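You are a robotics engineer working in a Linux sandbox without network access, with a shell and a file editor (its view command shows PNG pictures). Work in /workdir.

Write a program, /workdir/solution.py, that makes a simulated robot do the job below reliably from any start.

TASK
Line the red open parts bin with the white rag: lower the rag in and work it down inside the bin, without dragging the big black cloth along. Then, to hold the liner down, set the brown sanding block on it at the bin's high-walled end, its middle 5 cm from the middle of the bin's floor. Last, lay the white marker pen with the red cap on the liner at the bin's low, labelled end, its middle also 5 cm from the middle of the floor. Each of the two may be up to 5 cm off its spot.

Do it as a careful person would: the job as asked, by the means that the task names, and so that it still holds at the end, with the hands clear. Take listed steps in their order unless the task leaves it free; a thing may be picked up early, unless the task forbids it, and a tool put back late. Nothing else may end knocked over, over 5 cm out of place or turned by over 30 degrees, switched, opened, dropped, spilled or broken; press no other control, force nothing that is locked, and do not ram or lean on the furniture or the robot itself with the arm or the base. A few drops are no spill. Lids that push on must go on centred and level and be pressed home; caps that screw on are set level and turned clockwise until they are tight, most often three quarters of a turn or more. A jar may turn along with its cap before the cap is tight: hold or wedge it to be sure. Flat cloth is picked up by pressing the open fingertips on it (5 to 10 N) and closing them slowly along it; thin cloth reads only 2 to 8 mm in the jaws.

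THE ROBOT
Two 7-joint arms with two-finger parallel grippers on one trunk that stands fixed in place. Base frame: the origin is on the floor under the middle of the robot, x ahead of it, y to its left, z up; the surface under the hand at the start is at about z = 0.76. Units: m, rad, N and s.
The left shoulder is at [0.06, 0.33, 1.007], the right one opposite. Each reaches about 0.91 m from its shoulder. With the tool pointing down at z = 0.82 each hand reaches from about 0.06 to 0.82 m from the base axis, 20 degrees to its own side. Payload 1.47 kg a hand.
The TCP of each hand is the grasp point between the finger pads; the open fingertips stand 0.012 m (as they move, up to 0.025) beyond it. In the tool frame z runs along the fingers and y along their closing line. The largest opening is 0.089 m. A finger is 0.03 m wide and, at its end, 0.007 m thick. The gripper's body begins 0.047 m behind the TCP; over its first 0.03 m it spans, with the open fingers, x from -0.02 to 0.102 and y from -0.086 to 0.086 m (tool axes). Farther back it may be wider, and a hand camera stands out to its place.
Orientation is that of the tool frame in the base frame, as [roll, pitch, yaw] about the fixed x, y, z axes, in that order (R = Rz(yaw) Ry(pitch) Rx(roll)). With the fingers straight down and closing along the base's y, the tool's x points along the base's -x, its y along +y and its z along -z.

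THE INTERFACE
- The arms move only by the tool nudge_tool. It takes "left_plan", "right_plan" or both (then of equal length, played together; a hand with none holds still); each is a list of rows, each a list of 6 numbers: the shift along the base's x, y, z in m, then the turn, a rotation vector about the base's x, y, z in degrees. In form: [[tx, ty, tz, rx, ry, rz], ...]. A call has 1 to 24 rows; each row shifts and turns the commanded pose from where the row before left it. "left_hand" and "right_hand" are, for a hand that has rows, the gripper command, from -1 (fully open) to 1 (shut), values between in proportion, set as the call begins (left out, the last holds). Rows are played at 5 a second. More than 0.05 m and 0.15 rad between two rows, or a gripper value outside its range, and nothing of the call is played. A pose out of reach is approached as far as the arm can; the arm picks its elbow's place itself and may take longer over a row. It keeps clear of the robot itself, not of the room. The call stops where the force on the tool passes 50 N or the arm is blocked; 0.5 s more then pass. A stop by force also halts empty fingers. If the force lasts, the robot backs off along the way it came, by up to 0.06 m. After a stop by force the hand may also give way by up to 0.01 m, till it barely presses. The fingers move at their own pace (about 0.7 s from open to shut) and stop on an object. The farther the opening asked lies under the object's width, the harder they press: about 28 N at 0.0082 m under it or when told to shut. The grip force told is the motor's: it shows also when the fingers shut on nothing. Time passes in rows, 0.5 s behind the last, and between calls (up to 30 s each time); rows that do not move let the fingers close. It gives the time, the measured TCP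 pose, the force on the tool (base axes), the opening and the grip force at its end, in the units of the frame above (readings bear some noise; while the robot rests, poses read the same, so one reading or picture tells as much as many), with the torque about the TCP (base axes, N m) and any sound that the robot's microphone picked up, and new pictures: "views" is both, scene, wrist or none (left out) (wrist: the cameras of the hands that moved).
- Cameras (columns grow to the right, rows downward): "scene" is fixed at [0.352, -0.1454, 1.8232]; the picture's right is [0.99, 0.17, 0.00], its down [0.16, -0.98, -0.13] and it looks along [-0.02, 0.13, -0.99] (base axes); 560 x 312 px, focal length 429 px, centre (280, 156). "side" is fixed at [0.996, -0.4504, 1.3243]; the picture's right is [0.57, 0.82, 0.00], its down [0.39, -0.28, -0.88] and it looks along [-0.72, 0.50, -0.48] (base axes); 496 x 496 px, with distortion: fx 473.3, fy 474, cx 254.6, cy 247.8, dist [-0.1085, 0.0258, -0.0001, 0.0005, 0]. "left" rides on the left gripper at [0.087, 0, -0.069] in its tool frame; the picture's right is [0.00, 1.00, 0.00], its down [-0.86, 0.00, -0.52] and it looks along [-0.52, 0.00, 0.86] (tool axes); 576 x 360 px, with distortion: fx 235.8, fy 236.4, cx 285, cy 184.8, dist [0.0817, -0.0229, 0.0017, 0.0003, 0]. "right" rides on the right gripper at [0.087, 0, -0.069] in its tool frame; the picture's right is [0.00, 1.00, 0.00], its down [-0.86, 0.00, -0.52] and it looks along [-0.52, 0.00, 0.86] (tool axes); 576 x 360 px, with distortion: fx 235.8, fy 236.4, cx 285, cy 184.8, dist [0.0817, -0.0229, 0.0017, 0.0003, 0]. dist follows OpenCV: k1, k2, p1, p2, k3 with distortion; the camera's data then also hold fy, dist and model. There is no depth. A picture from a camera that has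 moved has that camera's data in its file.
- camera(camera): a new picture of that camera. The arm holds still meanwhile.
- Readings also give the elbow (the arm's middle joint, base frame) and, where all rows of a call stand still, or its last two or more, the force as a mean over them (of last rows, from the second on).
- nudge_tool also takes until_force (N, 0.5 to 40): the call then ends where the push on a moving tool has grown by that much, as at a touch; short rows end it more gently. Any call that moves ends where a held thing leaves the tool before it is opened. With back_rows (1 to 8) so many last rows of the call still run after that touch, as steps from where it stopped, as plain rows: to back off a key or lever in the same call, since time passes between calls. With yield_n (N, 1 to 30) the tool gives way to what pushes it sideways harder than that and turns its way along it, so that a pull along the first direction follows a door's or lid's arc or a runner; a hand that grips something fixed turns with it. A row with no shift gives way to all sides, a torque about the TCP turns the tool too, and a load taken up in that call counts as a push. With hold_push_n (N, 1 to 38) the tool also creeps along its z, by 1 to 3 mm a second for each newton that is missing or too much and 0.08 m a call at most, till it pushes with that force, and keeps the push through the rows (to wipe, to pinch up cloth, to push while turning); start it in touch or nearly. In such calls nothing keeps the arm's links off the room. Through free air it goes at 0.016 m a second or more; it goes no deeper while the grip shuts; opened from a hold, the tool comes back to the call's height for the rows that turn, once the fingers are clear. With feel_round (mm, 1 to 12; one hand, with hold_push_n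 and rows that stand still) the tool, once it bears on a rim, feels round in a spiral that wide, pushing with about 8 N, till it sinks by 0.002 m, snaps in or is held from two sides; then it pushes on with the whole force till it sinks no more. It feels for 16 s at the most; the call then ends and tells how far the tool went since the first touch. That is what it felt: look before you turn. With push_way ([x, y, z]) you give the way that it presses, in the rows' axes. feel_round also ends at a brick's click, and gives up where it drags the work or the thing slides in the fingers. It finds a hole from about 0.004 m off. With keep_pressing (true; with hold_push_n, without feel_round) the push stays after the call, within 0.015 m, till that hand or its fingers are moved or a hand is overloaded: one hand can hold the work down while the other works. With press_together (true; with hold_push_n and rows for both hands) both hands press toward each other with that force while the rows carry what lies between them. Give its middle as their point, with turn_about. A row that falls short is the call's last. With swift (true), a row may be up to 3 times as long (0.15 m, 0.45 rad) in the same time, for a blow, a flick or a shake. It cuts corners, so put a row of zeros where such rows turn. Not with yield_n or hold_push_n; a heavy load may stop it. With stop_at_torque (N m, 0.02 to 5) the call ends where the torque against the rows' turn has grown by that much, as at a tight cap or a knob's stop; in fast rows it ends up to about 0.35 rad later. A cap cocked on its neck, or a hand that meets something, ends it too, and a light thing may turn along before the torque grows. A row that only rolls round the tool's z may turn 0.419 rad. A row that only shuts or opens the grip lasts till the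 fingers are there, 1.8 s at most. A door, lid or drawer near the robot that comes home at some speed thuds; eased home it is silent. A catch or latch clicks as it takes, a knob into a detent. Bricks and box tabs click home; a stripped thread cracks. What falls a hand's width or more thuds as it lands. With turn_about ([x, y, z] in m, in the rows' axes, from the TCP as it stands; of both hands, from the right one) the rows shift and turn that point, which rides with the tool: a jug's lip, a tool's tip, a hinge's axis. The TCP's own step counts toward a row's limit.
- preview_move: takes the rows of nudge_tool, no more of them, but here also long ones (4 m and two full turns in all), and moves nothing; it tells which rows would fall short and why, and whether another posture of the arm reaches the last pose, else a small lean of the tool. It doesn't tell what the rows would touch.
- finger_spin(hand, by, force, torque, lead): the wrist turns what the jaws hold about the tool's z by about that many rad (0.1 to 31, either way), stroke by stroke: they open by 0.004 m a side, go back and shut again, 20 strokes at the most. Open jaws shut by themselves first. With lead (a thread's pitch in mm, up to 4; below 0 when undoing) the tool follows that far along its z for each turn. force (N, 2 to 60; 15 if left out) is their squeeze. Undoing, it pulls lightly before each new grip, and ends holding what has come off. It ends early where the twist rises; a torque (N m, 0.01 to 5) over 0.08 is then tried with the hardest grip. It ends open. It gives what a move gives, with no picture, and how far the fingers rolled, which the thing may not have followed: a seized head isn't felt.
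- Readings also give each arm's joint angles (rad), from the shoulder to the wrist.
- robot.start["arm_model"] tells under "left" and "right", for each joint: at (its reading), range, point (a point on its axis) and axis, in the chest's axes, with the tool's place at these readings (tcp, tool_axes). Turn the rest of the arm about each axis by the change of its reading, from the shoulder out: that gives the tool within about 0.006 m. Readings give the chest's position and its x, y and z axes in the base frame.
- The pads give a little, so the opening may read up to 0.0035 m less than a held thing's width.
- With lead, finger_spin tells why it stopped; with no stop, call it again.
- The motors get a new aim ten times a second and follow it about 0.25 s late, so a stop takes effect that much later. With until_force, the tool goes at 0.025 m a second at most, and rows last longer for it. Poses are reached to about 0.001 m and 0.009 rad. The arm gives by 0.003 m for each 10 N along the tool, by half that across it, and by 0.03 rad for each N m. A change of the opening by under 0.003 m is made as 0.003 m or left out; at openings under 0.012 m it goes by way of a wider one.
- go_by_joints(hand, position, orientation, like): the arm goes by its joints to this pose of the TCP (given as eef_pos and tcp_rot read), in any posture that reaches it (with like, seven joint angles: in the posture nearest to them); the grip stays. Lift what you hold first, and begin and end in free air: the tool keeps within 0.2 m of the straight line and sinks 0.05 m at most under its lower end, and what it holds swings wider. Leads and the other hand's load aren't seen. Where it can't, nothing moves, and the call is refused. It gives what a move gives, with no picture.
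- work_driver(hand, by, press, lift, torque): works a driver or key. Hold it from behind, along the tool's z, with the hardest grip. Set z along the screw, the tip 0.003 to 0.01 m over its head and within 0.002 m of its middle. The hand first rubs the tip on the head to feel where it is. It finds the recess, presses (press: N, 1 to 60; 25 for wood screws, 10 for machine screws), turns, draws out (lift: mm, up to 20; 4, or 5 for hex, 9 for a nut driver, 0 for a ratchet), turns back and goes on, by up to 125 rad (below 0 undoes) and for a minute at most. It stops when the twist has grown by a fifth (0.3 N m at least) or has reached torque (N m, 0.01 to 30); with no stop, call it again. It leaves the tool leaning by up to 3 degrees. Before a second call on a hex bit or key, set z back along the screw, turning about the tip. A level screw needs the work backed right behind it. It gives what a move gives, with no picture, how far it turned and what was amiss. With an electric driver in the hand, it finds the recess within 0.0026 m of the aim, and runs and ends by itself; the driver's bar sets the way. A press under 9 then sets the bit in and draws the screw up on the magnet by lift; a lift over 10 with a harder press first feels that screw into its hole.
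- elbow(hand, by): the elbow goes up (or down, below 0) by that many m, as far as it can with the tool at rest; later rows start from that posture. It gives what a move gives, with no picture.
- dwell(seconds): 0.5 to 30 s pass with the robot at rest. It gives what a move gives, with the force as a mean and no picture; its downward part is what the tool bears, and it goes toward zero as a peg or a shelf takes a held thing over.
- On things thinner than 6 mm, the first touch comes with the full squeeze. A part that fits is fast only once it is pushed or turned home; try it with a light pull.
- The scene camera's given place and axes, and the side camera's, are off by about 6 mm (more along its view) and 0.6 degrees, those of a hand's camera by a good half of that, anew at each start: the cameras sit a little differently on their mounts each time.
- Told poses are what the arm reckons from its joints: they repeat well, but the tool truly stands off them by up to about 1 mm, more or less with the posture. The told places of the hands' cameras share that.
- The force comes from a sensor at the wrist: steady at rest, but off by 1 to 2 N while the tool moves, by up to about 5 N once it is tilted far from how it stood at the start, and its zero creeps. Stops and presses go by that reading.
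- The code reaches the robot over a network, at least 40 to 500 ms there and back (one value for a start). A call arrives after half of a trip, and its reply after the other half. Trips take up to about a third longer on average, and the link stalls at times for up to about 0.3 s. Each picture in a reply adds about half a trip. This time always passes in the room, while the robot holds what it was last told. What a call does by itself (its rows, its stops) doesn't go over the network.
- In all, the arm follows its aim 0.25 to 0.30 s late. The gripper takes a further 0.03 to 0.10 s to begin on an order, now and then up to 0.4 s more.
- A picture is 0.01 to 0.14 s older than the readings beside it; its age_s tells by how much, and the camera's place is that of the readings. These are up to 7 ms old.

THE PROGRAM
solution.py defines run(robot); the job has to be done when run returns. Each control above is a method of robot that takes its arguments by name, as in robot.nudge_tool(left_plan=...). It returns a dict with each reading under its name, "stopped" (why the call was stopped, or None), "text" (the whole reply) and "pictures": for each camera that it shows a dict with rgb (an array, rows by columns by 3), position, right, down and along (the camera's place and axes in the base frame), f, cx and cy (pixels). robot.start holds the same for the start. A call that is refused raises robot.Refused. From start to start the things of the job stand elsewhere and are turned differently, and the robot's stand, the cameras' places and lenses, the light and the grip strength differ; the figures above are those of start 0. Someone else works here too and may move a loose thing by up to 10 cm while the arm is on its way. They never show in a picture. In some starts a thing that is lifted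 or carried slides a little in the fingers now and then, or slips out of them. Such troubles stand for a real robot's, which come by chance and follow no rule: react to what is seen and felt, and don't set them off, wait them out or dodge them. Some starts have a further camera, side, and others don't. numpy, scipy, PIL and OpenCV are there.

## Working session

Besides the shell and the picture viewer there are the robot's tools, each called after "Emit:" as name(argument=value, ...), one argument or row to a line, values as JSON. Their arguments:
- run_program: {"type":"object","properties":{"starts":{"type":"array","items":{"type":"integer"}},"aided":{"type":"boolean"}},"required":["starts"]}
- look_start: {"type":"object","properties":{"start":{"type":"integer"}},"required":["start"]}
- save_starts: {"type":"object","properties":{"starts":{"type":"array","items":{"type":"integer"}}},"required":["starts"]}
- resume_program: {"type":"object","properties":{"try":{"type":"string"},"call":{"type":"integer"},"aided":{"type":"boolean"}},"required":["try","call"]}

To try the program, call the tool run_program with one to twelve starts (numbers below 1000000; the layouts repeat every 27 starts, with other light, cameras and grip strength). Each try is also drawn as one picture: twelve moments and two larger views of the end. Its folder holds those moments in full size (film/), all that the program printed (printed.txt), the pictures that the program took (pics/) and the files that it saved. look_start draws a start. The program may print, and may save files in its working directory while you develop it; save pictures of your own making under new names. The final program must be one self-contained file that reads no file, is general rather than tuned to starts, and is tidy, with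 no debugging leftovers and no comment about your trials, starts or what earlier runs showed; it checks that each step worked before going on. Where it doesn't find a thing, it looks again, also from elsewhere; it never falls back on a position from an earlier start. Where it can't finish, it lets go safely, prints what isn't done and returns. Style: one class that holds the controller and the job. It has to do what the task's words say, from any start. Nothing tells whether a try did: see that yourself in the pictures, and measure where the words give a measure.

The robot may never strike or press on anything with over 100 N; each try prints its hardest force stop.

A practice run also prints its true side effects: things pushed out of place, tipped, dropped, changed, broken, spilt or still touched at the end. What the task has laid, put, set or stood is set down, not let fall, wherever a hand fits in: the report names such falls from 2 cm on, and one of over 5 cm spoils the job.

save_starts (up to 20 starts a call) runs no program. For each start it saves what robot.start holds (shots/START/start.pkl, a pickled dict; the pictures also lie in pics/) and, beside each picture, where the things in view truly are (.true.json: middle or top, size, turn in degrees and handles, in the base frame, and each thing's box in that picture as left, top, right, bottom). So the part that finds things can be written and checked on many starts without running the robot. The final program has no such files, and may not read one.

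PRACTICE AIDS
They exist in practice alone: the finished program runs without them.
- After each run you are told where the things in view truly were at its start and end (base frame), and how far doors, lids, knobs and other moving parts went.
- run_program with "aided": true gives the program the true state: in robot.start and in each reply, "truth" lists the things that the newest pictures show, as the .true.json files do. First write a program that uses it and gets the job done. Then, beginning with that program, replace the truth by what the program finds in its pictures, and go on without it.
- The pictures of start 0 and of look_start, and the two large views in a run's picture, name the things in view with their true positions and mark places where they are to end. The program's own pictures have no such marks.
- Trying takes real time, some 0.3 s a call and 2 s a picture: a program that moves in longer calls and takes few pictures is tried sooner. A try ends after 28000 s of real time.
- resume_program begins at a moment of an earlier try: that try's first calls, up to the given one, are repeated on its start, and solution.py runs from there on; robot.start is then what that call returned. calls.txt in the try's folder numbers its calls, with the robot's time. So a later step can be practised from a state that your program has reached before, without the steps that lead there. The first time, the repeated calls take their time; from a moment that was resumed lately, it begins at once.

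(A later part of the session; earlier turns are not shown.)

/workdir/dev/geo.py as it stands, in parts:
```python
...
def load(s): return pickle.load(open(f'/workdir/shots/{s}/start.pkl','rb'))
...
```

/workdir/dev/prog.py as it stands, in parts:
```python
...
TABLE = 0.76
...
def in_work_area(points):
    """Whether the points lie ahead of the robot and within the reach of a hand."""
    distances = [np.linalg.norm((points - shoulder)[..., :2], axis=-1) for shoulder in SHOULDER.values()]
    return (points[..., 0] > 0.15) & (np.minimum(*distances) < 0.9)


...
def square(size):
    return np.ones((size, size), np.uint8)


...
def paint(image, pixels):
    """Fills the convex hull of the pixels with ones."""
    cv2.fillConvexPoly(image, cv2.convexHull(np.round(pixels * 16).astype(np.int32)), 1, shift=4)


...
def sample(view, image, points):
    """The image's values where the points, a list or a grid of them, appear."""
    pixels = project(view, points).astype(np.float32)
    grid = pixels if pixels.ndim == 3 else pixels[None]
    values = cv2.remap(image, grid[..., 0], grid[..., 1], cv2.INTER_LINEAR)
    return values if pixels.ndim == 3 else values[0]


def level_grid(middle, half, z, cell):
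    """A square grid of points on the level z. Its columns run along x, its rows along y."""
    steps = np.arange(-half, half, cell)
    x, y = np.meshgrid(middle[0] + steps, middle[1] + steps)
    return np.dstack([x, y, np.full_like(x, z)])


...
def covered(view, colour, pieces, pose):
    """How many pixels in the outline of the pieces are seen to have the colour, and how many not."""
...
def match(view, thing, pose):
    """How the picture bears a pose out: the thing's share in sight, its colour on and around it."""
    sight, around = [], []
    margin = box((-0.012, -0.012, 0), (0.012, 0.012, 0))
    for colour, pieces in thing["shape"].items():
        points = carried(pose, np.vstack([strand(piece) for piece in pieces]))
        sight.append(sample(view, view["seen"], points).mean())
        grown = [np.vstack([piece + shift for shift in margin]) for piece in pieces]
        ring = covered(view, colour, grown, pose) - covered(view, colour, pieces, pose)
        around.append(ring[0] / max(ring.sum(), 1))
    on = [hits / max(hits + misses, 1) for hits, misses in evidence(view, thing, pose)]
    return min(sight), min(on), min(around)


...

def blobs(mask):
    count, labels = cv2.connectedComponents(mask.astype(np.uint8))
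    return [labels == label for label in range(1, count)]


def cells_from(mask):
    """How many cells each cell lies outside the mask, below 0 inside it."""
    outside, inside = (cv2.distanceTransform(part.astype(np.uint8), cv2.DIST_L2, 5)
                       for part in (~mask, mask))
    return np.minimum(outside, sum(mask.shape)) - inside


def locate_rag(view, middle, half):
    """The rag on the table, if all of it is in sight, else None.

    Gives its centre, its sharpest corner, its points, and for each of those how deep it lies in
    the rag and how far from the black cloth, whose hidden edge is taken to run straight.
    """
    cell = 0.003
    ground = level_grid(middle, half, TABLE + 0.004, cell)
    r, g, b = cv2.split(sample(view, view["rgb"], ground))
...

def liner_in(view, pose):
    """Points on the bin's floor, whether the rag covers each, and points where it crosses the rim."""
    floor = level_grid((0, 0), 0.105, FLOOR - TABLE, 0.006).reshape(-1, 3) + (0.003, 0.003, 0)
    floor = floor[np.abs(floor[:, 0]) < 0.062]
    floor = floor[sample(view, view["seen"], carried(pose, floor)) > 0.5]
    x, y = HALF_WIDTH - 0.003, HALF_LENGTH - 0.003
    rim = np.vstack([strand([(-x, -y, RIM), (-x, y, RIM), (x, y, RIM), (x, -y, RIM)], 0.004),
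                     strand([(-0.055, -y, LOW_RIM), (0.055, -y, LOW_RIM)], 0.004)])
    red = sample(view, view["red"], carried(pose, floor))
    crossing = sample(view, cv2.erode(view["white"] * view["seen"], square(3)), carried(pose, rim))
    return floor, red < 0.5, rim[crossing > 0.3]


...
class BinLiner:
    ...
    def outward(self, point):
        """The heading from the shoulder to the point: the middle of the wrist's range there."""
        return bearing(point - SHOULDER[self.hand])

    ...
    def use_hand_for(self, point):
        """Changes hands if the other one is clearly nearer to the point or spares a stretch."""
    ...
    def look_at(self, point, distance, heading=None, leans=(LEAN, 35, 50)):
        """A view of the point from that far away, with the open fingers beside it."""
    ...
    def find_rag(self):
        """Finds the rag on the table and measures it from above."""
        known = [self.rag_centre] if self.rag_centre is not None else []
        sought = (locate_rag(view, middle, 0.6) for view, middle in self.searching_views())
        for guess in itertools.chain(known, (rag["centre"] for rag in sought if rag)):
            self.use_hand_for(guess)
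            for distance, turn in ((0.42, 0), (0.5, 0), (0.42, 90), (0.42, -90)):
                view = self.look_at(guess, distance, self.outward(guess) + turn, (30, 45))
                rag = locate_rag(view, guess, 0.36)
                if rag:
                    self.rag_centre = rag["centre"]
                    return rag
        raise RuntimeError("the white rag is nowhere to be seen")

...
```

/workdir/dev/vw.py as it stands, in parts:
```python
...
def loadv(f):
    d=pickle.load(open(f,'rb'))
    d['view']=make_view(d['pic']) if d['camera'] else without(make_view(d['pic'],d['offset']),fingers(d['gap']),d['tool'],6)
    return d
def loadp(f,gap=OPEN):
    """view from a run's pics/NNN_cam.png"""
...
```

```bash
cd /workdir; python3 - <<'E'
import pickle,numpy as np
R=pickle.load(open('/workdir/dev/ragrows.pk','rb'))
f=lambda r:' '.join(f"{k}={r[k]:.3f}" for k in ('A','rel','ring','ring5','rough','core','deep'))+f" cut={r['cut']} {np.round(r['c'][:2],2)} {r['f']}"
ok=lambda r:r['ring']<.6 and .012<r['rough']<.055
print('false passing'); 
for r in R:
    if not r['true'] and ok(r): print(f(r))
print('true failing')
n=0
for r in R:
    if r['true'] and not ok(r):
        n+=1
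        if n%3==0: print(f(r))
E
```

```text
false passing
A=0.025 rel=0.875 ring=0.548 ring5=0.501 rough=0.014 core=0.996 deep=0.063 cut=True [0.31 0.49] shots/0/pics/000_left.png
A=0.030 rel=0.901 ring=0.538 ring5=0.472 rough=0.016 core=0.998 deep=0.065 cut=True [0.3  0.46] shots/14/pics/000_left.png
A=0.022 rel=0.914 ring=0.536 ring5=0.408 rough=0.014 core=0.954 deep=0.062 cut=True [0.33 0.43] shots/19/pics/000_left.png
A=0.022 rel=0.908 ring=0.577 ring5=0.488 rough=0.013 core=0.913 deep=0.056 cut=True [0.32 0.49] shots/24/pics/000_left.png
A=0.017 rel=0.919 ring=0.419 ring5=0.339 rough=0.019 core=0.988 deep=0.029 cut=False [0.77 0.37] shots/25/pics/000_side.png
A=0.017 rel=0.997 ring=0.593 ring5=0.260 rough=0.012 core=0.975 deep=0.059 cut=True [0.33 0.45] shots/3/pics/000_left.png
A=0.018 rel=0.845 ring=0.552 ring5=0.370 rough=0.016 core=0.953 deep=0.051 cut=True [0.31 0.43] shots/31/pics/000_left.png
A=0.012 rel=0.794 ring=0.513 ring5=0.462 rough=0.012 core=0.899 deep=0.045 cut=True [0.25 0.44] runs/017_start11/view057.pklNone
A=0.008 rel=0.904 ring=0.488 ring5=0.400 rough=0.014 core=0.974 deep=0.021 cut=True [0.21 0.29] runs/017_start12/view040.pklNone
A=0.022 rel=0.962 ring=0.595 ring5=0.562 rough=0.013 core=0.973 deep=0.059 cut=True [0.34 0.48] runs/017_start12/view042.pklNone
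A=0.013 rel=0.912 ring=0.594 ring5=0.484 rough=0.013 core=0.765 deep=0.039 cut=True [0.32 0.47] runs/017_start13/view043.pklNone
A=0.023 rel=0.940 ring=0.594 ring5=0.471 rough=0.015 core=0.976 deep=0.059 cut=True [0.38 0.5 ] runs/017_start13/view053.pklNone
A=0.008 rel=0.813 ring=0.473 ring5=0.414 rough=0.022 core=0.954 deep=0.027 cut=True [ 0.23 -0.  ] runs/017_start14/view033.pklNone
A=0.023 rel=0.859 ring=0.476 ring5=0.418 rough=0.013 core=0.969 deep=0.038 cut=True [0.28 0.43] runs/017_start14/view043.pklNone
A=0.007 rel=1.068 ring=0.416 ring5=0.326 rough=0.019 core=0.955 deep=0.021 cut=True [0.26 0.35] runs/017_start14/view050.pklNone
A=0.022 rel=0.956 ring=0.378 ring5=0.221 rough=0.012 core=0.977 deep=0.033 cut=True [0.24 0.19] runs/017_start14/view053.pklNone
A=0.011 rel=0.927 ring=0.595 ring5=0.177 rough=0.024 core=0.998 deep=0.045 cut=True [0.4  0.53] runs/025_start101/view010.pklNone
A=0.008 rel=0.918 ring=0.594 ring5=0.543 rough=0.020 core=0.897 deep=0.031 cut=True [0.29 0.36] runs/025_start16/view005.pklNone
A=0.017 rel=0.917 ring=0.419 ring5=0.336 rough=0.019 core=0.985 deep=0.029 cut=False [0.77 0.37] runs/025_start25/view014.pklside
A=0.014 rel=0.952 ring=0.400 ring5=0.222 rough=0.013 core=0.971 deep=0.030 cut=True [0.25 0.14] runs/025_start25/view020.pklNone
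true failing
A=0.015 rel=0.765 ring=0.952 ring5=0.368 rough=0.027 core=0.521 deep=0.031 cut=False [ 0.83 -0.09] shots/1/pics/000_side.png
A=0.014 rel=0.729 ring=1.103 ring5=0.778 rough=0.029 core=0.485 deep=0.029 cut=False [0.74 0.03] shots/13/pics/000_scene.png
A=0.014 rel=0.729 ring=1.016 ring5=0.738 rough=0.029 core=0.525 deep=0.031 cut=False [0.78 0.03] shots/14/pics/000_scene.png
A=0.012 rel=0.733 ring=0.938 ring5=0.785 rough=0.032 core=0.395 deep=0.029 cut=False [ 0.75 -0.07] shots/15/pics/000_scene.png
A=0.018 rel=0.796 ring=0.919 ring5=0.394 rough=0.032 core=0.519 deep=0.032 cut=False [ 0.81 -0.03] shots/17/pics/000_scene.png
A=0.013 rel=0.745 ring=0.954 ring5=0.752 rough=0.031 core=0.389 deep=0.029 cut=False [ 0.8  -0.02] shots/18/pics/000_scene.png
A=0.019 rel=0.786 ring=0.922 ring5=0.379 rough=0.029 core=0.538 deep=0.031 cut=False [0.8  0.01] shots/20/pics/000_scene.png
A=0.013 rel=0.753 ring=0.955 ring5=0.770 rough=0.032 core=0.396 deep=0.029 cut=False [ 0.81 -0.02] shots/21/pics/000_scene.png
A=0.025 rel=0.772 ring=0.776 ring5=0.312 rough=0.027 core=0.736 deep=0.032 cut=True [ 0.71 -0.02] shots/24/pics/000_scene.png
A=0.017 rel=0.741 ring=0.977 ring5=0.731 rough=0.032 core=0.565 deep=0.030 cut=False [ 0.67 -0.01] shots/27/pics/000_scene.png
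A=0.010 rel=0.705 ring=0.907 ring5=0.755 rough=0.023 core=0.602 deep=0.028 cut=False [ 0.73 -0.02] shots/3/pics/000_scene.png
A=0.008 rel=0.779 ring=0.972 ring5=0.378 rough=0.046 core=0.512 deep=0.026 cut=False [ 0.7  -0.03] shots/33/pics/000_scene.png
A=0.018 rel=0.741 ring=0.959 ring5=0.750 rough=0.028 core=0.552 deep=0.031 cut=False [ 0.69 -0.01] shots/35/pics/000_scene.png
A=0.017 rel=0.738 ring=0.972 ring5=0.772 rough=0.026 core=0.548 deep=0.032 cut=True [ 0.79 -0.07] shots/37/pics/000_scene.png
A=0.007 rel=0.728 ring=1.010 ring5=0.369 rough=0.037 core=0.503 deep=0.028 cut=False [ 0.65 -0.04] shots/38/pics/000_scene.png
A=0.018 rel=0.733 ring=1.066 ring5=0.873 rough=0.029 core=0.543 deep=0.032 cut=False [ 0.7  -0.06] shots/4/pics/000_scene.png
A=0.014 rel=0.770 ring=0.929 ring5=0.708 rough=0.033 core=0.487 deep=0.031 cut=True [ 0.86 -0.02] shots/6/pics/000_scene.png
A=0.019 rel=0.764 ring=0.963 ring5=0.747 rough=0.030 core=0.554 deep=0.033 cut=False [0.78 0.02] shots/9/pics/000_scene.png
A=0.014 rel=0.773 ring=0.954 ring5=0.690 rough=0.032 core=0.474 deep=0.031 cut=True [ 0.86 -0.03] runs/016_start6/view012.pklscene
A=0.014 rel=0.744 ring=0.937 ring5=0.691 rough=0.034 core=0.366 deep=0.030 cut=False [0.82 0.01] runs/017_start13/view013.pklscene
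A=0.007 rel=0.751 ring=0.970 ring5=0.345 rough=0.057 core=0.483 deep=0.028 cut=False [0.64 0.01] runs/017_start13/view032.pklscene
A=0.028 rel=0.753 ring=0.727 ring5=0.311 rough=0.029 core=0.647 deep=0.032 cut=False [ 0.71 -0.08] runs/017_start15/view013.pklscene
A=0.024 rel=0.741 ring=0.818 ring5=0.294 rough=0.024 core=0.620 deep=0.038 cut=False [0.76 0.01] runs/025_start101/view014.pklside
A=0.013 rel=0.730 ring=0.938 ring5=0.753 rough=0.030 core=0.377 deep=0.029 cut=False [ 0.78 -0.09] runs/025_start16/view013.pklscene
A=0.016 rel=0.773 ring=0.981 ring5=0.630 rough=0.032 core=0.514 deep=0.031 cut=True [0.82 0.01] runs/025_start26/view014.pklscene
```

```bash
cd /workdir; python3 - <<'E'
s=open('dev/prog.py').read()
a=s.index('def locate_rag('); b=s.index('def liner_in(')
new='''def rag_likeness(patch, light, seen):
    """Grows with the patch's size if it is pale, wrinkled, not striped, and has dark all round."""
    outside, level = cells_from(patch), np.median(light[patch])
    ring, inner = (outside > 3) & (outside < 8) & seen, outside < -3
    if not ring.any() or np.percentile(light[ring], 80) > 0.6 * level:
        return 0.0
    wrinkles = np.abs(light - cv2.blur(light, (5, 5)))[inner].mean() / level
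    return patch.sum() * min(wrinkles, 0.025) if 0.008 < wrinkles < 0.055 else 0.0


def locate_rag(view, middle, half):
    """The rag on the table, or None.

    Gives its centre, whether all of it is in sight, its corners from the sharpest on, its points,
    and for each of those how deep it lies in the rag and how far from the black cloth, whose
    hidden edge is taken to run straight.
    """
    cell = 0.003
    ground = level_grid(middle, half, TABLE + 0.004, cell)
    r, g, b = cv2.split(sample(view, view["rgb"], ground))
    seen = sample(view, view["seen"], ground) > 0.99
    light = np.minimum(g, b) * seen
    found = []
    for share in (0.5, 0.62):
        pale = (light > max(share * np.percentile(light, 99.5), 100)) & (r < 1.25 * b)
        for core in blobs(opened(pale, 9)):
            patch = max(blobs(opened(grown(core, 25) & pale, 3)), key=np.sum)
            if 0.007 < patch.sum() * cell ** 2 < 0.055 and in_work_area(ground[patch].mean(axis=0)):
                found.append((rag_likeness(patch, light, seen), patch))
    likeness, rag = max(found, key=lambda item: item[0], default=(0, None))
    if not likeness:
        return None
    points, outside = ground[rag], cells_from(rag) * cell
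    hull = points[cv2.convexHull(points[:, :2].astype(np.float32), returnPoints=False)[:, 0]]
    corners = []
    for corner in sorted(hull, key=lambda end: np.sum(np.linalg.norm(points - end, axis=1) < 0.08)):
        if all(np.linalg.norm(corner - other) > 0.06 for other in corners):
            corners.append(corner)
    tint = cv2.blur((b - r) / (b + r + 1), (3, 3))
    black = (tint > np.median(tint[rag])) & seen & (light < 0.6 * np.median(light[rag]))
    black = opened(black & (outside > 0.008) & (outside < 0.04), 5).astype(np.uint8)
    if black.any():
        paint(black, np.argwhere(black)[:, ::-1])
    cut_off = grown(np.pad(~seen[1:-1, 1:-1], 1, constant_values=True), 5)
    return {"centre": points.mean(axis=0), "whole": not cut_off[rag].any(), "corners": corners,
            "points": points, "depth": -outside[rag], "bare": cells_from(black > 0)[rag] * cell}


'''
s=s[:a]+new+s[b:]
def rep(a,b,n=1):
    global s
    assert s.count(a)==n,(a,s.count(a))
    s=s.replace(a,b)
rep('''def blobs(mask):''','''def grown(mask, size):
    return cv2.dilate(mask.astype(np.uint8), square(size)) > 0


def opened(mask, size):
    """The mask without its parts that are narrower than the size."""
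    return cv2.morphologyEx(mask.astype(np.uint8), cv2.MORPH_OPEN, square(size)) > 0


def blobs(mask):''')
rep('''        grown = [np.vstack([piece + shift for shift in margin]) for piece in pieces]
        ring = covered(view, colour, grown, pose)''','''        wider = [np.vstack([piece + shift for shift in margin]) for piece in pieces]
        ring = covered(view, colour, wider, pose)''')
rep('''            self.use_hand_for(guess)
            for distance, turn in ((0.42, 0), (0.5, 0), (0.42, 90), (0.42, -90)):
                view = self.look_at(guess, distance, self.outward(guess) + turn, (30, 45))
                rag = locate_rag(view, guess, 0.36)
                if rag:
                    self.rag_centre = rag["centre"]
                    return rag
''','''            for distance, turn in ((0.42, 0), (0.42, 0), (0.5, 0), (0.42, 90), (0.42, -90)):
                self.use_hand_for(guess)
                view = self.look_at(guess, distance, self.outward(guess) + turn, (30, 45))
                rag = locate_rag(view, guess, 0.42)
                if rag is None:
                    break
                if rag["whole"] and np.linalg.norm(rag["centre"] - guess) < 0.12:
                    self.rag_centre = rag["centre"]
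                    return rag
                guess = rag["centre"]
''')
open('dev/prog.py','w').write(s)
E
cat > dev/t_rag2.py <<'E'
import sys; sys.path.insert(0,'/workdir/dev')
from vw import *
import json,collections
C=collections.Counter(); tips=[]
def test(f,v,t,cam):
    g=locate_rag(v,np.array((.5,0,TABLE)),.6); c=t['centre']
    vis=sample(v,v['seen'],np.array([c]+t['own_corners'])).mean()
    if g is None:
        C[cam,'none',vis>.5]+=1
        if vis>.7: print('MISS',f,vis)
    elif np.linalg.norm((g['centre']-c)[:2])<.13:
        C[cam,'ok',g['whole']]+=1
        if g['whole'] and cam=='wrist' and np.linalg.norm((v['position']-c)[:2])<.2:
            e=(g['corners'][0]-t['own_corners'][0])[:2]; tips.append(e)
            if np.linalg.norm(e)>.015: print('TIP',f,np.round(e,3))
    else:
        C[cam,'false',g['whole']]+=1
        if g['whole'] or vis>.3: print('FALSE',f,np.round(g['centre'],2),g['whole'],len(g['points'])*9e-6,vis)
for f in sorted(glob.glob('/workdir/shots/*/pics/*.png')):
    s=int(f.split('/')[3]); v,T=loadp(f)
    for g in glob.glob(f'/workdir/shots/{s}/pics/*.true.json'):
        d=json.load(open(g)); d=d if isinstance(d,list) else d.get('things',d)
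        for t in d:
            if t['name']=='white rag': r=t
    test(f[9:],v,r,'wrist' if T is not None else f[-9:-4])
for f in sorted(sum([glob.glob(f'/workdir/runs/{g}/view*.pkl') for g in sys.argv[1:]],[])):
    d=loadv(f); t=d['truth']['white rag']; c=t['centre']
    if c[0]<.62 or c[2]>.8: continue
    test(f[9:],d['view'],t,d['camera'] or 'wrist')
for k in sorted(C,key=str): print(k,C[k])
print(len(tips),np.mean(tips,0),np.std(tips,0))
E
time python3 dev/t_rag2.py '025*' '016*' '017_start1[1-5]'
```

```text
FALSE shots/10/pics/000_left.png [0.34 0.41 0.76] False 0.039105 0.6
MISS shots/13/pics/000_scene.png 1.0
MISS shots/13/pics/000_side.png 0.8
FALSE shots/20/pics/000_left.png [0.27 0.47 0.76] False 0.048096 0.6
FALSE shots/23/pics/000_left.png [0.3  0.44 0.76] False 0.05058 0.6
FALSE shots/24/pics/000_left.png [0.34 0.49 0.76] False 0.027891 0.6
FALSE shots/25/pics/000_left.png [0.34 0.44 0.76] False 0.038907000000000004 0.6
FALSE shots/26/pics/000_left.png [0.24 0.46 0.76] False 0.04122 0.6
MISS shots/31/pics/000_scene.png 1.0
FALSE shots/39/pics/000_left.png [0.3  0.49 0.76] False 0.026838 0.4
FALSE shots/4/pics/000_scene.png [ 0.38 -0.52  0.76] False 0.020331000000000002 1.0
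FALSE runs/017_start11/view005.pkl [0.33 0.45 0.76] False 0.033786000000000004 0.6
FALSE runs/017_start12/view007.pkl [ 0.21 -0.31  0.76] False 0.012204 0.4
FALSE runs/017_start13/view005.pkl [0.32 0.4  0.76] False 0.035262 0.59375
FALSE runs/017_start13/view007.pkl [ 0.21 -0.24  0.76] False 0.011538 0.4
FALSE runs/017_start14/view007.pkl [ 0.25 -0.22  0.76] False 0.020079 0.4
FALSE runs/025_start1/view016.pkl [0.33 0.34 0.76] False 0.02646 0.4
FALSE runs/025_start103/view007.pkl [ 0.21 -0.39  0.76] False 0.014868000000000001 0.53125
TIP runs/025_start103/view021.pkl [0.009 0.012]
FALSE runs/025_start104/view007.pkl [ 0.24 -0.29  0.76] False 0.02682 0.3765625
FALSE runs/025_start105/view005.pkl [0.29 0.45 0.76] False 0.032706 0.4
FALSE runs/025_start11/view005.pkl [0.33 0.45 0.76] False 0.033075 0.6
FALSE runs/025_start26/view006.pkl [0.29 0.47 0.76] False 0.045036 0.4
('_side', 'none', np.True_) 1
('_side', 'ok', False) 24
('_side', 'ok', True) 15
('scene', 'false', False) 1
('scene', 'none', np.True_) 2
('scene', 'ok', False) 40
('scene', 'ok', True) 23
('side', 'ok', False) 7
('side', 'ok', True) 3
('wrist', 'false', False) 71
('wrist', 'none', np.False_) 100
('wrist', 'ok', False) 160
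('wrist', 'ok', True) 54
31 [0.00448387 0.0073871 ] [0.0023674 0.0028133]
real	0m32.504s
user	0m33.278s
sys	0m6.129s
```

```bash
cd /workdir; for s in 8 2 104 101 103 105 26 16 18; do echo == $s; grep -E "STOP|left the|liner|see rag|press|in_fingers|EDGE \[|None$" runs/025_start$s/log.txt | grep -v "see red bin None\|pen None\|block None\|EDGE None" | sed -E 's/\[\[.*//; s/force by as much as was a.*//; s/J7 [-0-9.]+ //; s/array//g' | cut -c1-150; done | head -230
```

```text
== 8
  #12 see rag None
  #13 see rag None
  #14 see rag (([ 0.527, -0.021,  0.764]), ([ 0.708, -0.036,  0.764]), 0.04, [0.521, -0.034, 0.762])
  #16 see rag (([ 0.531, -0.024,  0.764]), ([ 0.708, -0.036,  0.764]), 0.041, [0.521, -0.034, 0.762])
  press [ 0.651 -0.09   0.764] [-0.003 -0.05   0.   ]
#18 t=38.1/164 r n=24 until=4.00 [0.651, -0.089, 0.786] F [0.0, 0.1, 1.2] gap 0.0032 STOP row 24 (right hand): force by as much as was 
  #22 see rag (([ 0.525, -0.078,  0.764]), ([ 0.704, -0.084,  0.764]), 0.04, [0.516, -0.087, 0.761])
#24 t=59.1/368 r n=24 until=4.00 [0.57, -0.08, 0.786] F [0.0, 0.2, 1.5] gap 0.0452 STOP row 24 (right hand): force by as much as was 
  #39 liner 0.9 [-0.007 -0.018] 0  
  press [ 0.285 -0.01   0.767] [-0.006 -0.018  0.   ]
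#41 t=107.2/1256 r n=24 until=3.00 [0.286, -0.01, 0.79] F [-0.1, 0.5, 1.3] gap 0.0032 STOP row 24 (right hand): force by as much as was 
  #45 liner 0.93 [-0.005 -0.012] 0  
  press [ 0.279 -0.012  0.767] [-0.004 -0.012  0.   ]
#47 t=124.3/1327 r n=24 until=3.00 [0.279, -0.011, 0.79] F [-0.4, 0.6, 1.5] gap 0.0035 STOP row 24 (right hand): force by as much as was 
  #51 liner 0.94 [-0.003 -0.008] 0  
  press [ 0.282 -0.067  0.767] [0 0 0]
#53 t=141.0/1397 r n=24 until=3.00 [0.282, -0.067, 0.79] F [-0.3, 0.6, 0.8] gap 0.0032 STOP row 24 (right hand): force by as much as was 
  press [0.277 0.033 0.767] [0 0 0]
#57 t=157.9/1468 r n=23 until=3.00 [0.28, 0.039, 0.794] F [-0.1, 0.2, 0.3] gap 0.0032 STOP row 23 (right hand): force by as much as was 
  #60 liner 0.92 [-0.006 -0.011] 0  
  in_fingers err [3.  1.7 0.6] -0.6 tilt 0 -> err [2.2 1.  0.6] -0.6 tilt 0
  in_fingers err [-2.1  2.6  2.4] 0.4 tilt 3 -> err [0.2 0.7 2.5] 0.4 tilt 3
#76 t=200.7/1642 r n=3 until=3.50 [0.258, 0.037, 0.798] F [0.1, 0.6, 0.5] gap 0.062 STOP row 2 (right hand): 
  in_fingers err [-3.3 -0.4 -0.6] -0.4 tilt 0 -> err [-0.3 -0.7 -0.6] -0.4 tilt 0
  in_fingers err [ 2.4 -1.5 -0.7] -0.5 tilt 0 -> err [-0.2  0.9 -0.7] -0.5 tilt 0
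#103 t=276.5/1887 l n=3 until=3.50 [0.298, -0.07, 0.794] F [0.0, -0.1, 1.3] gap 0.02 STOP row 3 (left hand): 
== 2
  #12 see rag None
  #13 see rag None
  #14 see rag None
  #16 see rag None
  #18 see rag (([ 0.577, -0.027,  0.764]), ([ 0.755, -0.035,  0.764]), 0.039, [0.571, -0.034, 0.762])
  #20 see rag (([ 0.578, -0.026,  0.764]), ([ 0.755, -0.035,  0.764]), 0.039, [0.571, -0.034, 0.762])
  press [ 0.701 -0.089  0.764] [-0.002 -0.047  0.   ]
#22 t=42.9/179 r n=24 until=4.00 [0.7, -0.089, 0.786] F [0.0, -0.4, 0.5] gap 0.0028 STOP row 24 (right hand): force by as much as was 
  #26 see rag (([ 0.575, -0.077,  0.764]), ([ 0.752, -0.082,  0.764]), 0.039, [0.567, -0.086, 0.761])
#28 t=63.3/392 r n=24 until=4.00 [0.619, -0.078, 0.785] F [0.5, 0.0, 1.6] gap 0.0452 STOP row 24 (right hand): force by as much as was 
  #43 liner 0.93 [-0.006 -0.014] 0  
  press [0.417 0.068 0.767] [-0.01  -0.011  0.   ]
#45 t=113.2/1263 r n=23 until=3.00 [0.418, 0.075, 0.793] F [0.2, -0.4, 0.8] gap 0.0028 STOP row 23 (right hand): force by as much as was 
  #49 liner 0.96 [-0.003 -0.007] 0  
  press [0.399 0.016 0.767] [0 0 0]
#51 t=129.2/1336 r n=24 until=3.00 [0.399, 0.016, 0.79] F [0.0, -0.2, 0.9] gap 0.0028 STOP row 24 (right hand): force by as much as was 
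  press [0.429 0.111 0.767] [0 0 0]
#54 t=140.9/1407 r n=23 until=3.00 [0.431, 0.117, 0.794] F [-0.2, -0.4, 0.5] gap 0.0028 STOP row 23 (right hand): force by as much as was 
  #57 liner 0.95 [-0.003 -0.008] 0  
  in_fingers err [3.  0.8 0.4] -1.3 tilt 0 -> err [1.1 0.6 0.4] -1.3 tilt 0
  in_fingers err [2.4 1.2 0.2] -0.8 tilt 0 -> err [0.6 0.4 0.2] -0.8 tilt 0
#73 t=182.8/1560 r n=3 until=3.50 [0.446, 0.11, 0.798] F [0.3, -0.1, 0.7] gap 0.062 STOP row 2 (right hand): 
  in_fingers err [2.9 1.8 0.1] -4.3 tilt 3 -> err [2.9 1.8 0.1] -4.3 tilt 3
  in_fingers err [ 2.1  0.  -0.2] -0.1 tilt 17 -> err [-1.3 -2.1 -0.2] -0.1 tilt 17
#100 t=246.0/1763 l n=3 until=3.50 [0.385, 0.017, 0.802] F [0.4, -0.4, 0.0] gap 0.0168 STOP row 2 (left hand): 
== 104
  #12 see rag None
  #13 see rag None
  #14 see rag (([ 0.623, -0.03 ,  0.764]), ([ 0.802, -0.039,  0.764]), 0.042, [0.621, -0.034, 0.762])
  #16 see rag (([ 0.625, -0.027,  0.764]), ([ 0.804, -0.038,  0.764]), 0.041, [0.621, -0.034, 0.762])
  press [ 0.748 -0.093  0.764] [-0.003 -0.05   0.   ]
#18 t=39.9/153 r n=24 until=4.00 [0.745, -0.094, 0.788] F [0.3, 0.1, 0.9] gap 0.0032 STOP row 24 (right hand): force by as much as was 
  #22 see rag (([ 0.615, -0.098,  0.764]), ([ 0.795, -0.079,  0.764]), 0.04, [0.612, -0.097, 0.761])
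#24 t=60.3/395 r n=24 until=4.00 [0.66, -0.093, 0.786] F [-0.1, 0.0, 1.4] gap 0.0452 STOP row 24 (right hand): force by as much as was 
  #39 liner 0.91 [-0.007 -0.017] 0  
  press [ 0.415 -0.015  0.767] [-0.015  0.01   0.   ]
#41 t=112.9/1241 r n=24 until=3.00 [0.416, -0.015, 0.79] F [0.2, 0.0, 1.6] gap 0.004 STOP row 24 (right hand): force by as much as was 
  #45 liner 0.96 [-0.004 -0.007] 0  
  press [0.36  0.003 0.767] [0 0 0]
#47 t=130.7/1321 r n=24 until=3.00 [0.36, 0.004, 0.79] F [0.4, 0.3, 0.4] gap 0.0036 STOP row 24 (right hand): force by as much as was 
  press [ 0.458 -0.015  0.767] [0 0 0]
#51 t=147.9/1382 r n=23 until=3.00 [0.465, -0.016, 0.794] F [0.7, 0.9, 0.3] gap 0.0036 STOP row 23 (right hand): force by as much as was 
  #54 liner 0.95 [-0.004 -0.008] 0  
  #55 see sanding block EDGE [ 0.501 -0.19   0.76 ] err [-2.1  7.6 16. ] 3.1 tilt 0 [1.   0.92 0.07] sc 3412
  in_fingers err [ 0.3 -0.3 -0.1] 0.1 tilt 0 -> err [-2.7 -1.  -0.1] 0.1 tilt 0
  in_fingers err [0.1 0.2 0.6] 0.9 tilt 0 -> err [-2.4 -1.5  0.5] 0.9 tilt 0
  in_fingers err [-2.2 -2.   0.2] 0.4 tilt 0 -> err [-2.2 -2.   0.2] 0.4 tilt 0
  in_fingers err [-2.7 -1.9 -0.2] 0.8 tilt 0 -> err [-2.3 -1.6 -0.2] 0.8 tilt 0
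#73 t=195.7/1554 r n=3 until=3.50 [0.464, 0.0, 0.794] F [0.2, 0.3, 1.0] gap 0.0619 STOP row 3 (right hand): 
  in_fingers err [-2.1  0.3  0.5] 0.4 tilt 0 -> err [-2.  -0.2  0.5] 0.4 tilt 0
  in_fingers err [-0.5  1.4  1. ] -0.7 tilt 1 -> err [-0.5  1.4  1. ] -0.7 tilt 1
#99 t=261.9/1758 l n=3 until=3.50 [0.349, -0.01, 0.796] F [-0.9, 0.5, 1.6] gap 0.0167 STOP row 3 (left hand): 
== 101
  #12 see rag None
  #13 see rag None
  #14 see rag None
  #16 see rag None
  #18 see rag (([0.574, 0.021, 0.764]), ([0.755, 0.013, 0.764]), 0.041, [0.571, 0.016, 0.762])
  #20 see rag (([0.575, 0.022, 0.764]), ([0.755, 0.014, 0.764]), 0.041, [0.571, 0.016, 0.762])
  press [ 0.701 -0.041  0.764] [-0.002 -0.044  0.   ]
#22 t=38.9/158 r n=24 until=4.00 [0.7, -0.043, 0.787] F [0.2, -0.1, 0.3] gap 0.004 STOP row 24 (right hand): force by as much as was 
  #26 see rag (([ 0.572, -0.025,  0.764]), ([ 0.752, -0.029,  0.764]), 0.041, [0.568, -0.032, 0.761])
#28 t=57.6/369 r n=24 until=4.00 [0.617, -0.025, 0.785] F [0.1, 0.0, 1.3] gap 0.0444 STOP row 24 (right hand): force by as much as was 
  #43 liner 0.93 [-0.006 -0.012] 0  
  press [0.38  0.127 0.767] [0.002 0.014 0.   ]
#45 t=104.8/1170 r n=24 until=3.00 [0.38, 0.128, 0.79] F [0.0, 0.3, 0.7] gap 0.004 STOP row 24 (right hand): force by as much as was 
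  #49 liner 0.96 [-0.005 -0.006] 1 [ 0.072 -0.114  0.125] 
  press [0.368 0.182 0.767] [0 0 0]
#51 t=121.1/1242 r n=24 until=3.00 [0.368, 0.182, 0.79] F [0.4, 0.3, 0.9] gap 0.0044 STOP row 24 (right hand): force by as much as was 
  press [0.399 0.087 0.767] [0 0 0]
#54 t=132.9/1295 r n=24 until=3.00 [0.399, 0.087, 0.79] F [-0.1, 0.0, 0.8] gap 0.0044 STOP row 24 (right hand): force by as much as was 
  #57 liner 0.96 [-0.004 -0.005] 0  
  in_fingers err [ 0.6 -0.   0.2] -0.1 tilt 0 -> err [-2.3  1.9  0.3] -0.1 tilt 0
  in_fingers err [ 0.4 -0.2  0.1] 0.3 tilt 0 -> err [-0.5  0.2  0.1] 0.3 tilt 0
  in_fingers err [-0.2  0.2  0.3] 0.3 tilt 0 -> err [-0.6  0.4  0.3] 0.3 tilt 0
  in_fingers err [-1.   0.1 -0.1] 0.3 tilt 0 -> err [-0.6 -0.1 -0.1] 0.3 tilt 0
#77 t=180.1/1466 r n=3 until=3.50 [0.414, 0.093, 0.794] F [-0.5, 0.6, 1.1] gap 0.062 STOP row 3 (right hand): 
  #81 see sanding block EDGE [0.396 0.107 0.767] err [-3.1  7.5 16. ] 0.2 tilt 2 [1.   0.87 0.31] sc 2289
  in_fingers err [-1.  -1.2  0.5] -1.1 tilt 1 -> err [ 0.3 -0.5  0.5] -1.1 tilt 1
  in_fingers err [-1.9  0.2  1.1] -0.8 tilt 1 -> err [-1.5 -0.1  1.1] -0.8 tilt 1
#103 t=238.8/1663 l n=3 until=3.50 [0.383, 0.184, 0.796] F [0.1, -0.1, 1.1] gap 0.0167 STOP row 3 (left hand): 
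== 103
  #12 see rag None
  #13 see rag (([ 0.572, -0.075,  0.764]), ([ 0.753, -0.086,  0.764]), 0.041, [0.571, -0.084, 0.762])
  #15 see rag (([ 0.579, -0.077,  0.764]), ([ 0.758, -0.085,  0.764]), 0.041, [0.571, -0.084, 0.762])
  press [ 0.699 -0.14   0.764] [-0.003 -0.062  0.   ]
#17 t=38.4/161 r n=24 until=4.00 [0.699, -0.138, 0.786] F [-0.1, 0.3, 0.9] gap 0.0036 STOP row 24 (right hand): force by as much as was 
  #21 see rag (([ 0.575, -0.139,  0.764]), ([ 0.754, -0.146,  0.764]), 0.041, [0.566, -0.15, 0.761])
#23 t=60.3/385 r n=24 until=4.00 [0.62, -0.141, 0.786] F [0.0, 0.0, 1.3] gap 0.0447 STOP row 24 (right hand): force by as much as was 
  #38 liner 0.89 [-0.008 -0.02 ] 0  
  press [ 0.349 -0.035  0.767] [-0.013 -0.017  0.   ]
#40 t=109.0/1297 r n=23 until=3.00 [0.351, -0.027, 0.794] F [0.4, 0.0, 0.4] gap 0.0036 STOP row 23 (right hand): force by as much as was 
  #44 liner 0.93 [-0.005 -0.013] 0  
  press [ 0.341 -0.039  0.767] [-0.009 -0.011  0.   ]
#46 t=126.0/1375 r n=23 until=3.00 [0.344, -0.032, 0.794] F [0.7, -0.1, 1.1] gap 0.0048 STOP row 23 (right hand): force by as much as was 
  #50 liner 0.93 [-0.004 -0.01 ] 0  
  press [ 0.326 -0.092  0.767] [0 0 0]
#52 t=142.9/1454 r n=24 until=3.00 [0.326, -0.092, 0.79] F [0.5, 0.1, 1.3] gap 0.0045 STOP row 24 (right hand): force by as much as was 
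  press [0.355 0.004 0.767] [0 0 0]
#55 t=155.0/1500 r n=23 until=3.00 [0.358, 0.01, 0.794] F [0.5, 0.0, 0.4] gap 0.0045 STOP row 23 (right hand): force by as much as was 
  #58 liner 0.93 [-0.005 -0.013] 0  
  in_fingers err [1.6 2.4 0.9] 0.6 tilt 0 -> err [0.7 0.1 0.9] 0.6 tilt 0
#70 t=186.3/1577 r n=15 [0.378, -0.223, 0.98] F [0.5, 0.4, -0.2] gap 0.0 STOP row 6 (right hand): the held thing left the tool; the commanded pose 
  in_fingers err [0.9 1.4 0.3] -0.7 tilt 0 -> err [ 0.3 -1.1  0.3] -0.7 tilt 0
  in_fingers err [-0.5  1.8  4.7] 0.3 tilt 7 -> err [0.2 0.5 4.7] 0.3 tilt 7
  in_fingers err [-0.7  0.2  4.6] -0.3 tilt 7 -> err [-0.7  0.2  4.6] -0.3 tilt 7
  in_fingers err [0.3 0.1 5.5] 0.1 tilt 7 -> err [0.3 0.1 5.5] 0.1 tilt 7
#89 t=229.5/1714 r n=24 until=3.50 [0.34, 0.009, 0.803] F [-0.2, 0.5, 0.6] gap 0.0621 STOP row 24 (right hand): force by as much as was 
  in_fingers err [-2.2  1.9  0.7] 0.3 tilt 8 -> err [-1.2  1.8  0.7] 0.3 tilt 8
#111 t=279.7/1833 l n=11 [0.295, 0.17, 0.904] F [-0.4, 0.1, 0.1] gap 0.0 STOP row 7 (left hand): the held thing left the tool; the commanded pose i
  in_fingers err [-1.9 -1.6  2.1] 3.7 tilt 144 -> err [-2.3 -1.5  2.1] 3.7 tilt 144
  in_fingers err [-0.9  0.9  1.2] 3.5 tilt 144 -> err [-0.9  0.9  1.2] 3.5 tilt 144
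#127 t=317.9/1931 l n=3 until=3.50 [0.337, -0.101, 0.798] F [-0.6, -0.6, 1.4] gap 0.0177 STOP row 3 (left hand): 
== 105
  #12 see rag None
  #13 see rag None
  #14 see rag None
  #16 see rag None
  #18 see rag (([ 0.526, -0.027,  0.764]), ([ 0.705, -0.036,  0.764]), 0.039, [0.521, -0.034, 0.762])
  #20 see rag (([ 0.525, -0.027,  0.764]), ([ 0.705, -0.036,  0.764]), 0.041, [0.521, -0.034, 0.762])
  press [ 0.645 -0.09   0.764] [-0.002 -0.05   0.   ]
#22 t=49.5/191 r n=24 until=4.00 [0.645, -0.09, 0.786] F [-0.1, 0.0, 1.1] gap 0.0031 STOP row 24 (right hand): force by as much as was 
  #26 see rag (([ 0.522, -0.081,  0.764]), ([ 0.701, -0.084,  0.764]), 0.041, [0.516, -0.09, 0.761])
#28 t=72.0/392 r n=24 until=4.00 [0.569, -0.081, 0.785] F [0.2, 0.1, 2.1] gap 0.0453 STOP row 24 (right hand): force by as much as was 
  #43 liner 0.95 [-0.004 -0.009] 0  
  press [0.379 0.061 0.767] [0 0 0]
#45 t=125.2/1386 r n=24 until=3.00 [0.378, 0.061, 0.79] F [0.3, 0.2, 1.0] gap 0.004 STOP row 24 (right hand): force by as much as was 
  press [0.304 0.127 0.767] [0 0 0]
#48 t=138.0/1446 r n=24 until=3.00 [0.304, 0.127, 0.79] F [0.1, -0.1, 0.8] gap 0.004 STOP row 24 (right hand): force by as much as was 
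  #51 liner 0.95 [-0.004 -0.01 ] 0  
  in_fingers err [ 0.7 -0.4 -0.3] -0.2 tilt 0 -> err [-1.3 -0.3 -0.3] -0.2 tilt 0
  in_fingers err [ 0.7  0.7 -0.3] 0.5 tilt 0 -> err [ 0.8 -1.3 -0.3] 0.5 tilt 0
#67 t=188.8/1628 r n=3 until=3.50 [0.315, 0.144, 0.793] F [-0.1, -0.2, 0.6] gap 0.062 STOP row 3 (right hand): 
  in_fingers err [-2.6 -1.7 -0.9] -4.5 tilt 2 -> err [-2.7 -2.2 -0.8] -4.5 tilt 2
  in_fingers err [ 2.   2.5 -0.7] -4.6 tilt 1 -> err [ 2.3  0.1 -0.7] -4.6 tilt 1
#147 t=395.1/2114 l n=3 until=3.50 [0.375, 0.048, 0.794] F [0.1, -0.5, 1.4] gap 0.0192 STOP row 3 (left hand): 
== 26
  #13 see rag None
  #14 see rag None
  #15 see rag (([0.872, 0.498, 0.764]), ([0.678, 0.485, 0.764]), 0.029, [0.571, 0.016, 0.762])
  #24 see rag None
  #26 see rag None
  #28 see rag None
  #30 see rag None
  #32 see rag None
  #34 see rag (([0.574, 0.024, 0.764]), ([0.755, 0.013, 0.764]), 0.041, [0.571, 0.016, 0.762])
  #36 see rag (([0.575, 0.025, 0.764]), ([0.755, 0.013, 0.764]), 0.041, [0.571, 0.016, 0.762])
  press [ 0.695 -0.041  0.764] [-0.003 -0.05   0.   ]
#38 t=77.6/272 l n=24 until=4.00 [0.692, -0.041, 0.788] F [0.2, 0.4, 1.0] gap 0.0032 STOP row 23 (left hand): 
  #42 see rag (([ 0.566, -0.044,  0.764]), ([ 0.747, -0.033,  0.764]), 0.041, [0.563, -0.043, 0.761])
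#44 t=97.1/450 l n=24 until=4.00 [0.611, -0.042, 0.785] F [0.1, 0.2, 0.6] gap 0.0451 STOP row 24 (left hand): 
  #59 liner 0.86 [-0.009 -0.024] 0  
  press [0.311 0.119 0.767] [-0.009 -0.024  0.   ]
#61 t=145.0/1245 l n=24 until=3.00 [0.311, 0.119, 0.791] F [0.0, -0.2, 2.4] gap 0.0032 STOP row 24 (left hand): 
  #65 liner 0.93 [-0.006 -0.015] 0  
  press [0.305 0.11  0.767] [-0.006 -0.015  0.   ]
#67 t=161.8/1331 l n=24 until=3.00 [0.305, 0.109, 0.791] F [0.1, -0.2, 2.4] gap 0.0032 STOP row 24 (left hand): 
  #71 liner 0.95 [-0.004 -0.008] 0  
  press [0.304 0.054 0.767] [0 0 0]
#73 t=178.2/1394 l n=24 until=3.00 [0.305, 0.053, 0.79] F [0.2, -0.1, 1.4] gap 0.004 STOP row 24 (left hand): 
  press [0.305 0.154 0.767] [0 0 0]
#76 t=190.2/1435 l n=24 until=3.00 [0.305, 0.153, 0.79] F [-0.2, -0.2, 1.6] gap 0.004 STOP row 24 (left hand): 
  #79 liner 0.97 [-0.003 -0.006] 0  
  #93 see sanding block EDGE [ 0.409 -0.202  0.76 ] err [-4.2  8.2 16. ] 15.1 tilt 0 [1.   0.92 0.34] sc 2316
  in_fingers err [-1.2  1.6  0.4] -0.2 tilt 0 -> err [-3.8  3.1  0.4] -0.2 tilt 0
  in_fingers err [-1.7  0.2  0.4] -0.3 tilt 0 -> err [-2.4 -0.4  0.4] -0.3 tilt 0
  in_fingers err [-2.3 -0.4  0.2] 0.1 tilt 0 -> err [-1.9 -0.   0.2] 0.1 tilt 0
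  in_fingers err [-2.1 -0.8  0.9] 0.1 tilt 0 -> err [-2.1 -0.8  0.9] 0.1 tilt 0
#112 t=270.1/1651 r n=3 until=3.50 [0.321, 0.16, 0.794] F [0.0, 0.0, 1.1] gap 0.0619 STOP row 3 (right hand): 
  in_fingers err [-0.  -1.8 -1. ] -0.1 tilt 0 -> err [ 0.3 -1.4 -1. ] -0.1 tilt 0
  in_fingers err [-0.1 -1.8 -1.2] 0.2 tilt 0 -> err [ 0.2 -1.4 -1.2] 0.2 tilt 0
#133 t=321.2/1808 l n=3 until=3.50 [0.319, 0.066, 0.794] F [-0.8, 0.2, 2.3] gap 0.0168 STOP row 3 (left hand): 
== 16
  #12 see rag None
  #13 see rag (([ 0.539, -0.087,  0.764]), ([ 0.718, -0.1  ,  0.764]), 0.037, [0.521, -0.084, 0.762])
  #15 see rag (([ 0.523, -0.079,  0.764]), ([ 0.705, -0.085,  0.764]), 0.042, [0.521, -0.084, 0.762])
  press [ 0.649 -0.142  0.764] [-0.002 -0.047  0.   ]
#17 t=33.8/152 r n=24 until=4.00 [0.65, -0.142, 0.786] F [0.2, 0.0, 0.7] gap 0.004 STOP row 24 (right hand): force by as much as was 
  #21 see rag (([ 0.522, -0.127,  0.764]), ([ 0.702, -0.133,  0.764]), 0.04, [0.518, -0.135, 0.761])
#23 t=53.7/342 r n=24 until=4.00 [0.568, -0.128, 0.786] F [0.1, -0.3, 1.5] gap 0.0448 STOP row 24 (right hand): force by as much as was 
  #38 liner 0.93 [-0.001 -0.004] 0  
  press [ 0.335 -0.083  0.767] [0 0 0]
#40 t=100.3/1205 r n=24 until=3.00 [0.335, -0.083, 0.79] F [-0.3, 0.3, 1.4] gap 0.0032 STOP row 23 (right hand): force by as much as was 
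  press [ 0.246 -0.036  0.767] [0 0 0]
#43 t=112.1/1260 r n=24 until=3.00 [0.247, -0.036, 0.79] F [0.5, 0.2, 1.4] gap 0.0032 STOP row 24 (right hand): force by as much as was 
  #46 liner 0.95 [-0.002 -0.006] 0  
  #48 see sanding block EDGE [ 0.508 -0.246  0.76 ] err [10.2 -1.8 16. ] -17.2 tilt 0 [1.   0.88 0.33] sc 500
  in_fingers err [-1.2  3.3  0.4] -0.6 tilt 0 -> err [ 0.3 -0.4  0.4] -0.6 tilt 0
  in_fingers err [-1.1  3.6  0.2] 0.3 tilt 0 -> err [ 0.  -0.7  0.2] 0.3 tilt 0
  in_fingers err [ 0.  -1.5 -0.4] 0.2 tilt 0 -> err [ 0.2 -2.  -0.4] 0.2 tilt 0
  in_fingers err [-0.4 -2.1  0.5] -0.0 tilt 0 -> err [-0.4 -2.1  0.5] -0.0 tilt 0
#67 t=160.4/1434 r n=3 until=3.50 [0.251, -0.018, 0.793] F [-0.3, 1.0, 2.0] gap 0.062 STOP row 3 (right hand): 
  in_fingers err [-1.6 -3.1 -1.1] -2.0 tilt 4 -> err [-1.7 -3.6 -1.1] -2.0 tilt 4
  in_fingers err [ 0.8  2.4 -1.2] -2.0 tilt 4 -> err [ 1.6  0.1 -1.2] -2.0 tilt 4
#94 t=220.1/1644 l n=3 until=3.50 [0.337, -0.096, 0.794] F [-0.4, -0.1, 1.8] gap 0.0192 STOP row 3 (left hand): 
== 18
  #12 see rag None
  #13 see rag (([ 0.56 , -0.012,  0.764]), ([ 0.74 , -0.024,  0.764]), 0.041, [0.571, -0.034, 0.762])
  #15 see rag (([ 0.575, -0.03 ,  0.764]), ([ 0.756, -0.037,  0.764]), 0.041, [0.571, -0.034, 0.762])
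  press [ 0.701 -0.093  0.764] [-0.002 -0.05   0.   ]
#17 t=45.0/164 r n=24 until=4.00 [0.702, -0.092, 0.786] F [0.1, 0.0, 1.0] gap 0.0028 STOP row 24 (right hand): force by as much as was 
  #21 see rag (([ 0.573, -0.079,  0.764]), ([ 0.753, -0.087,  0.764]), 0.041, [0.568, -0.087, 0.761])
```

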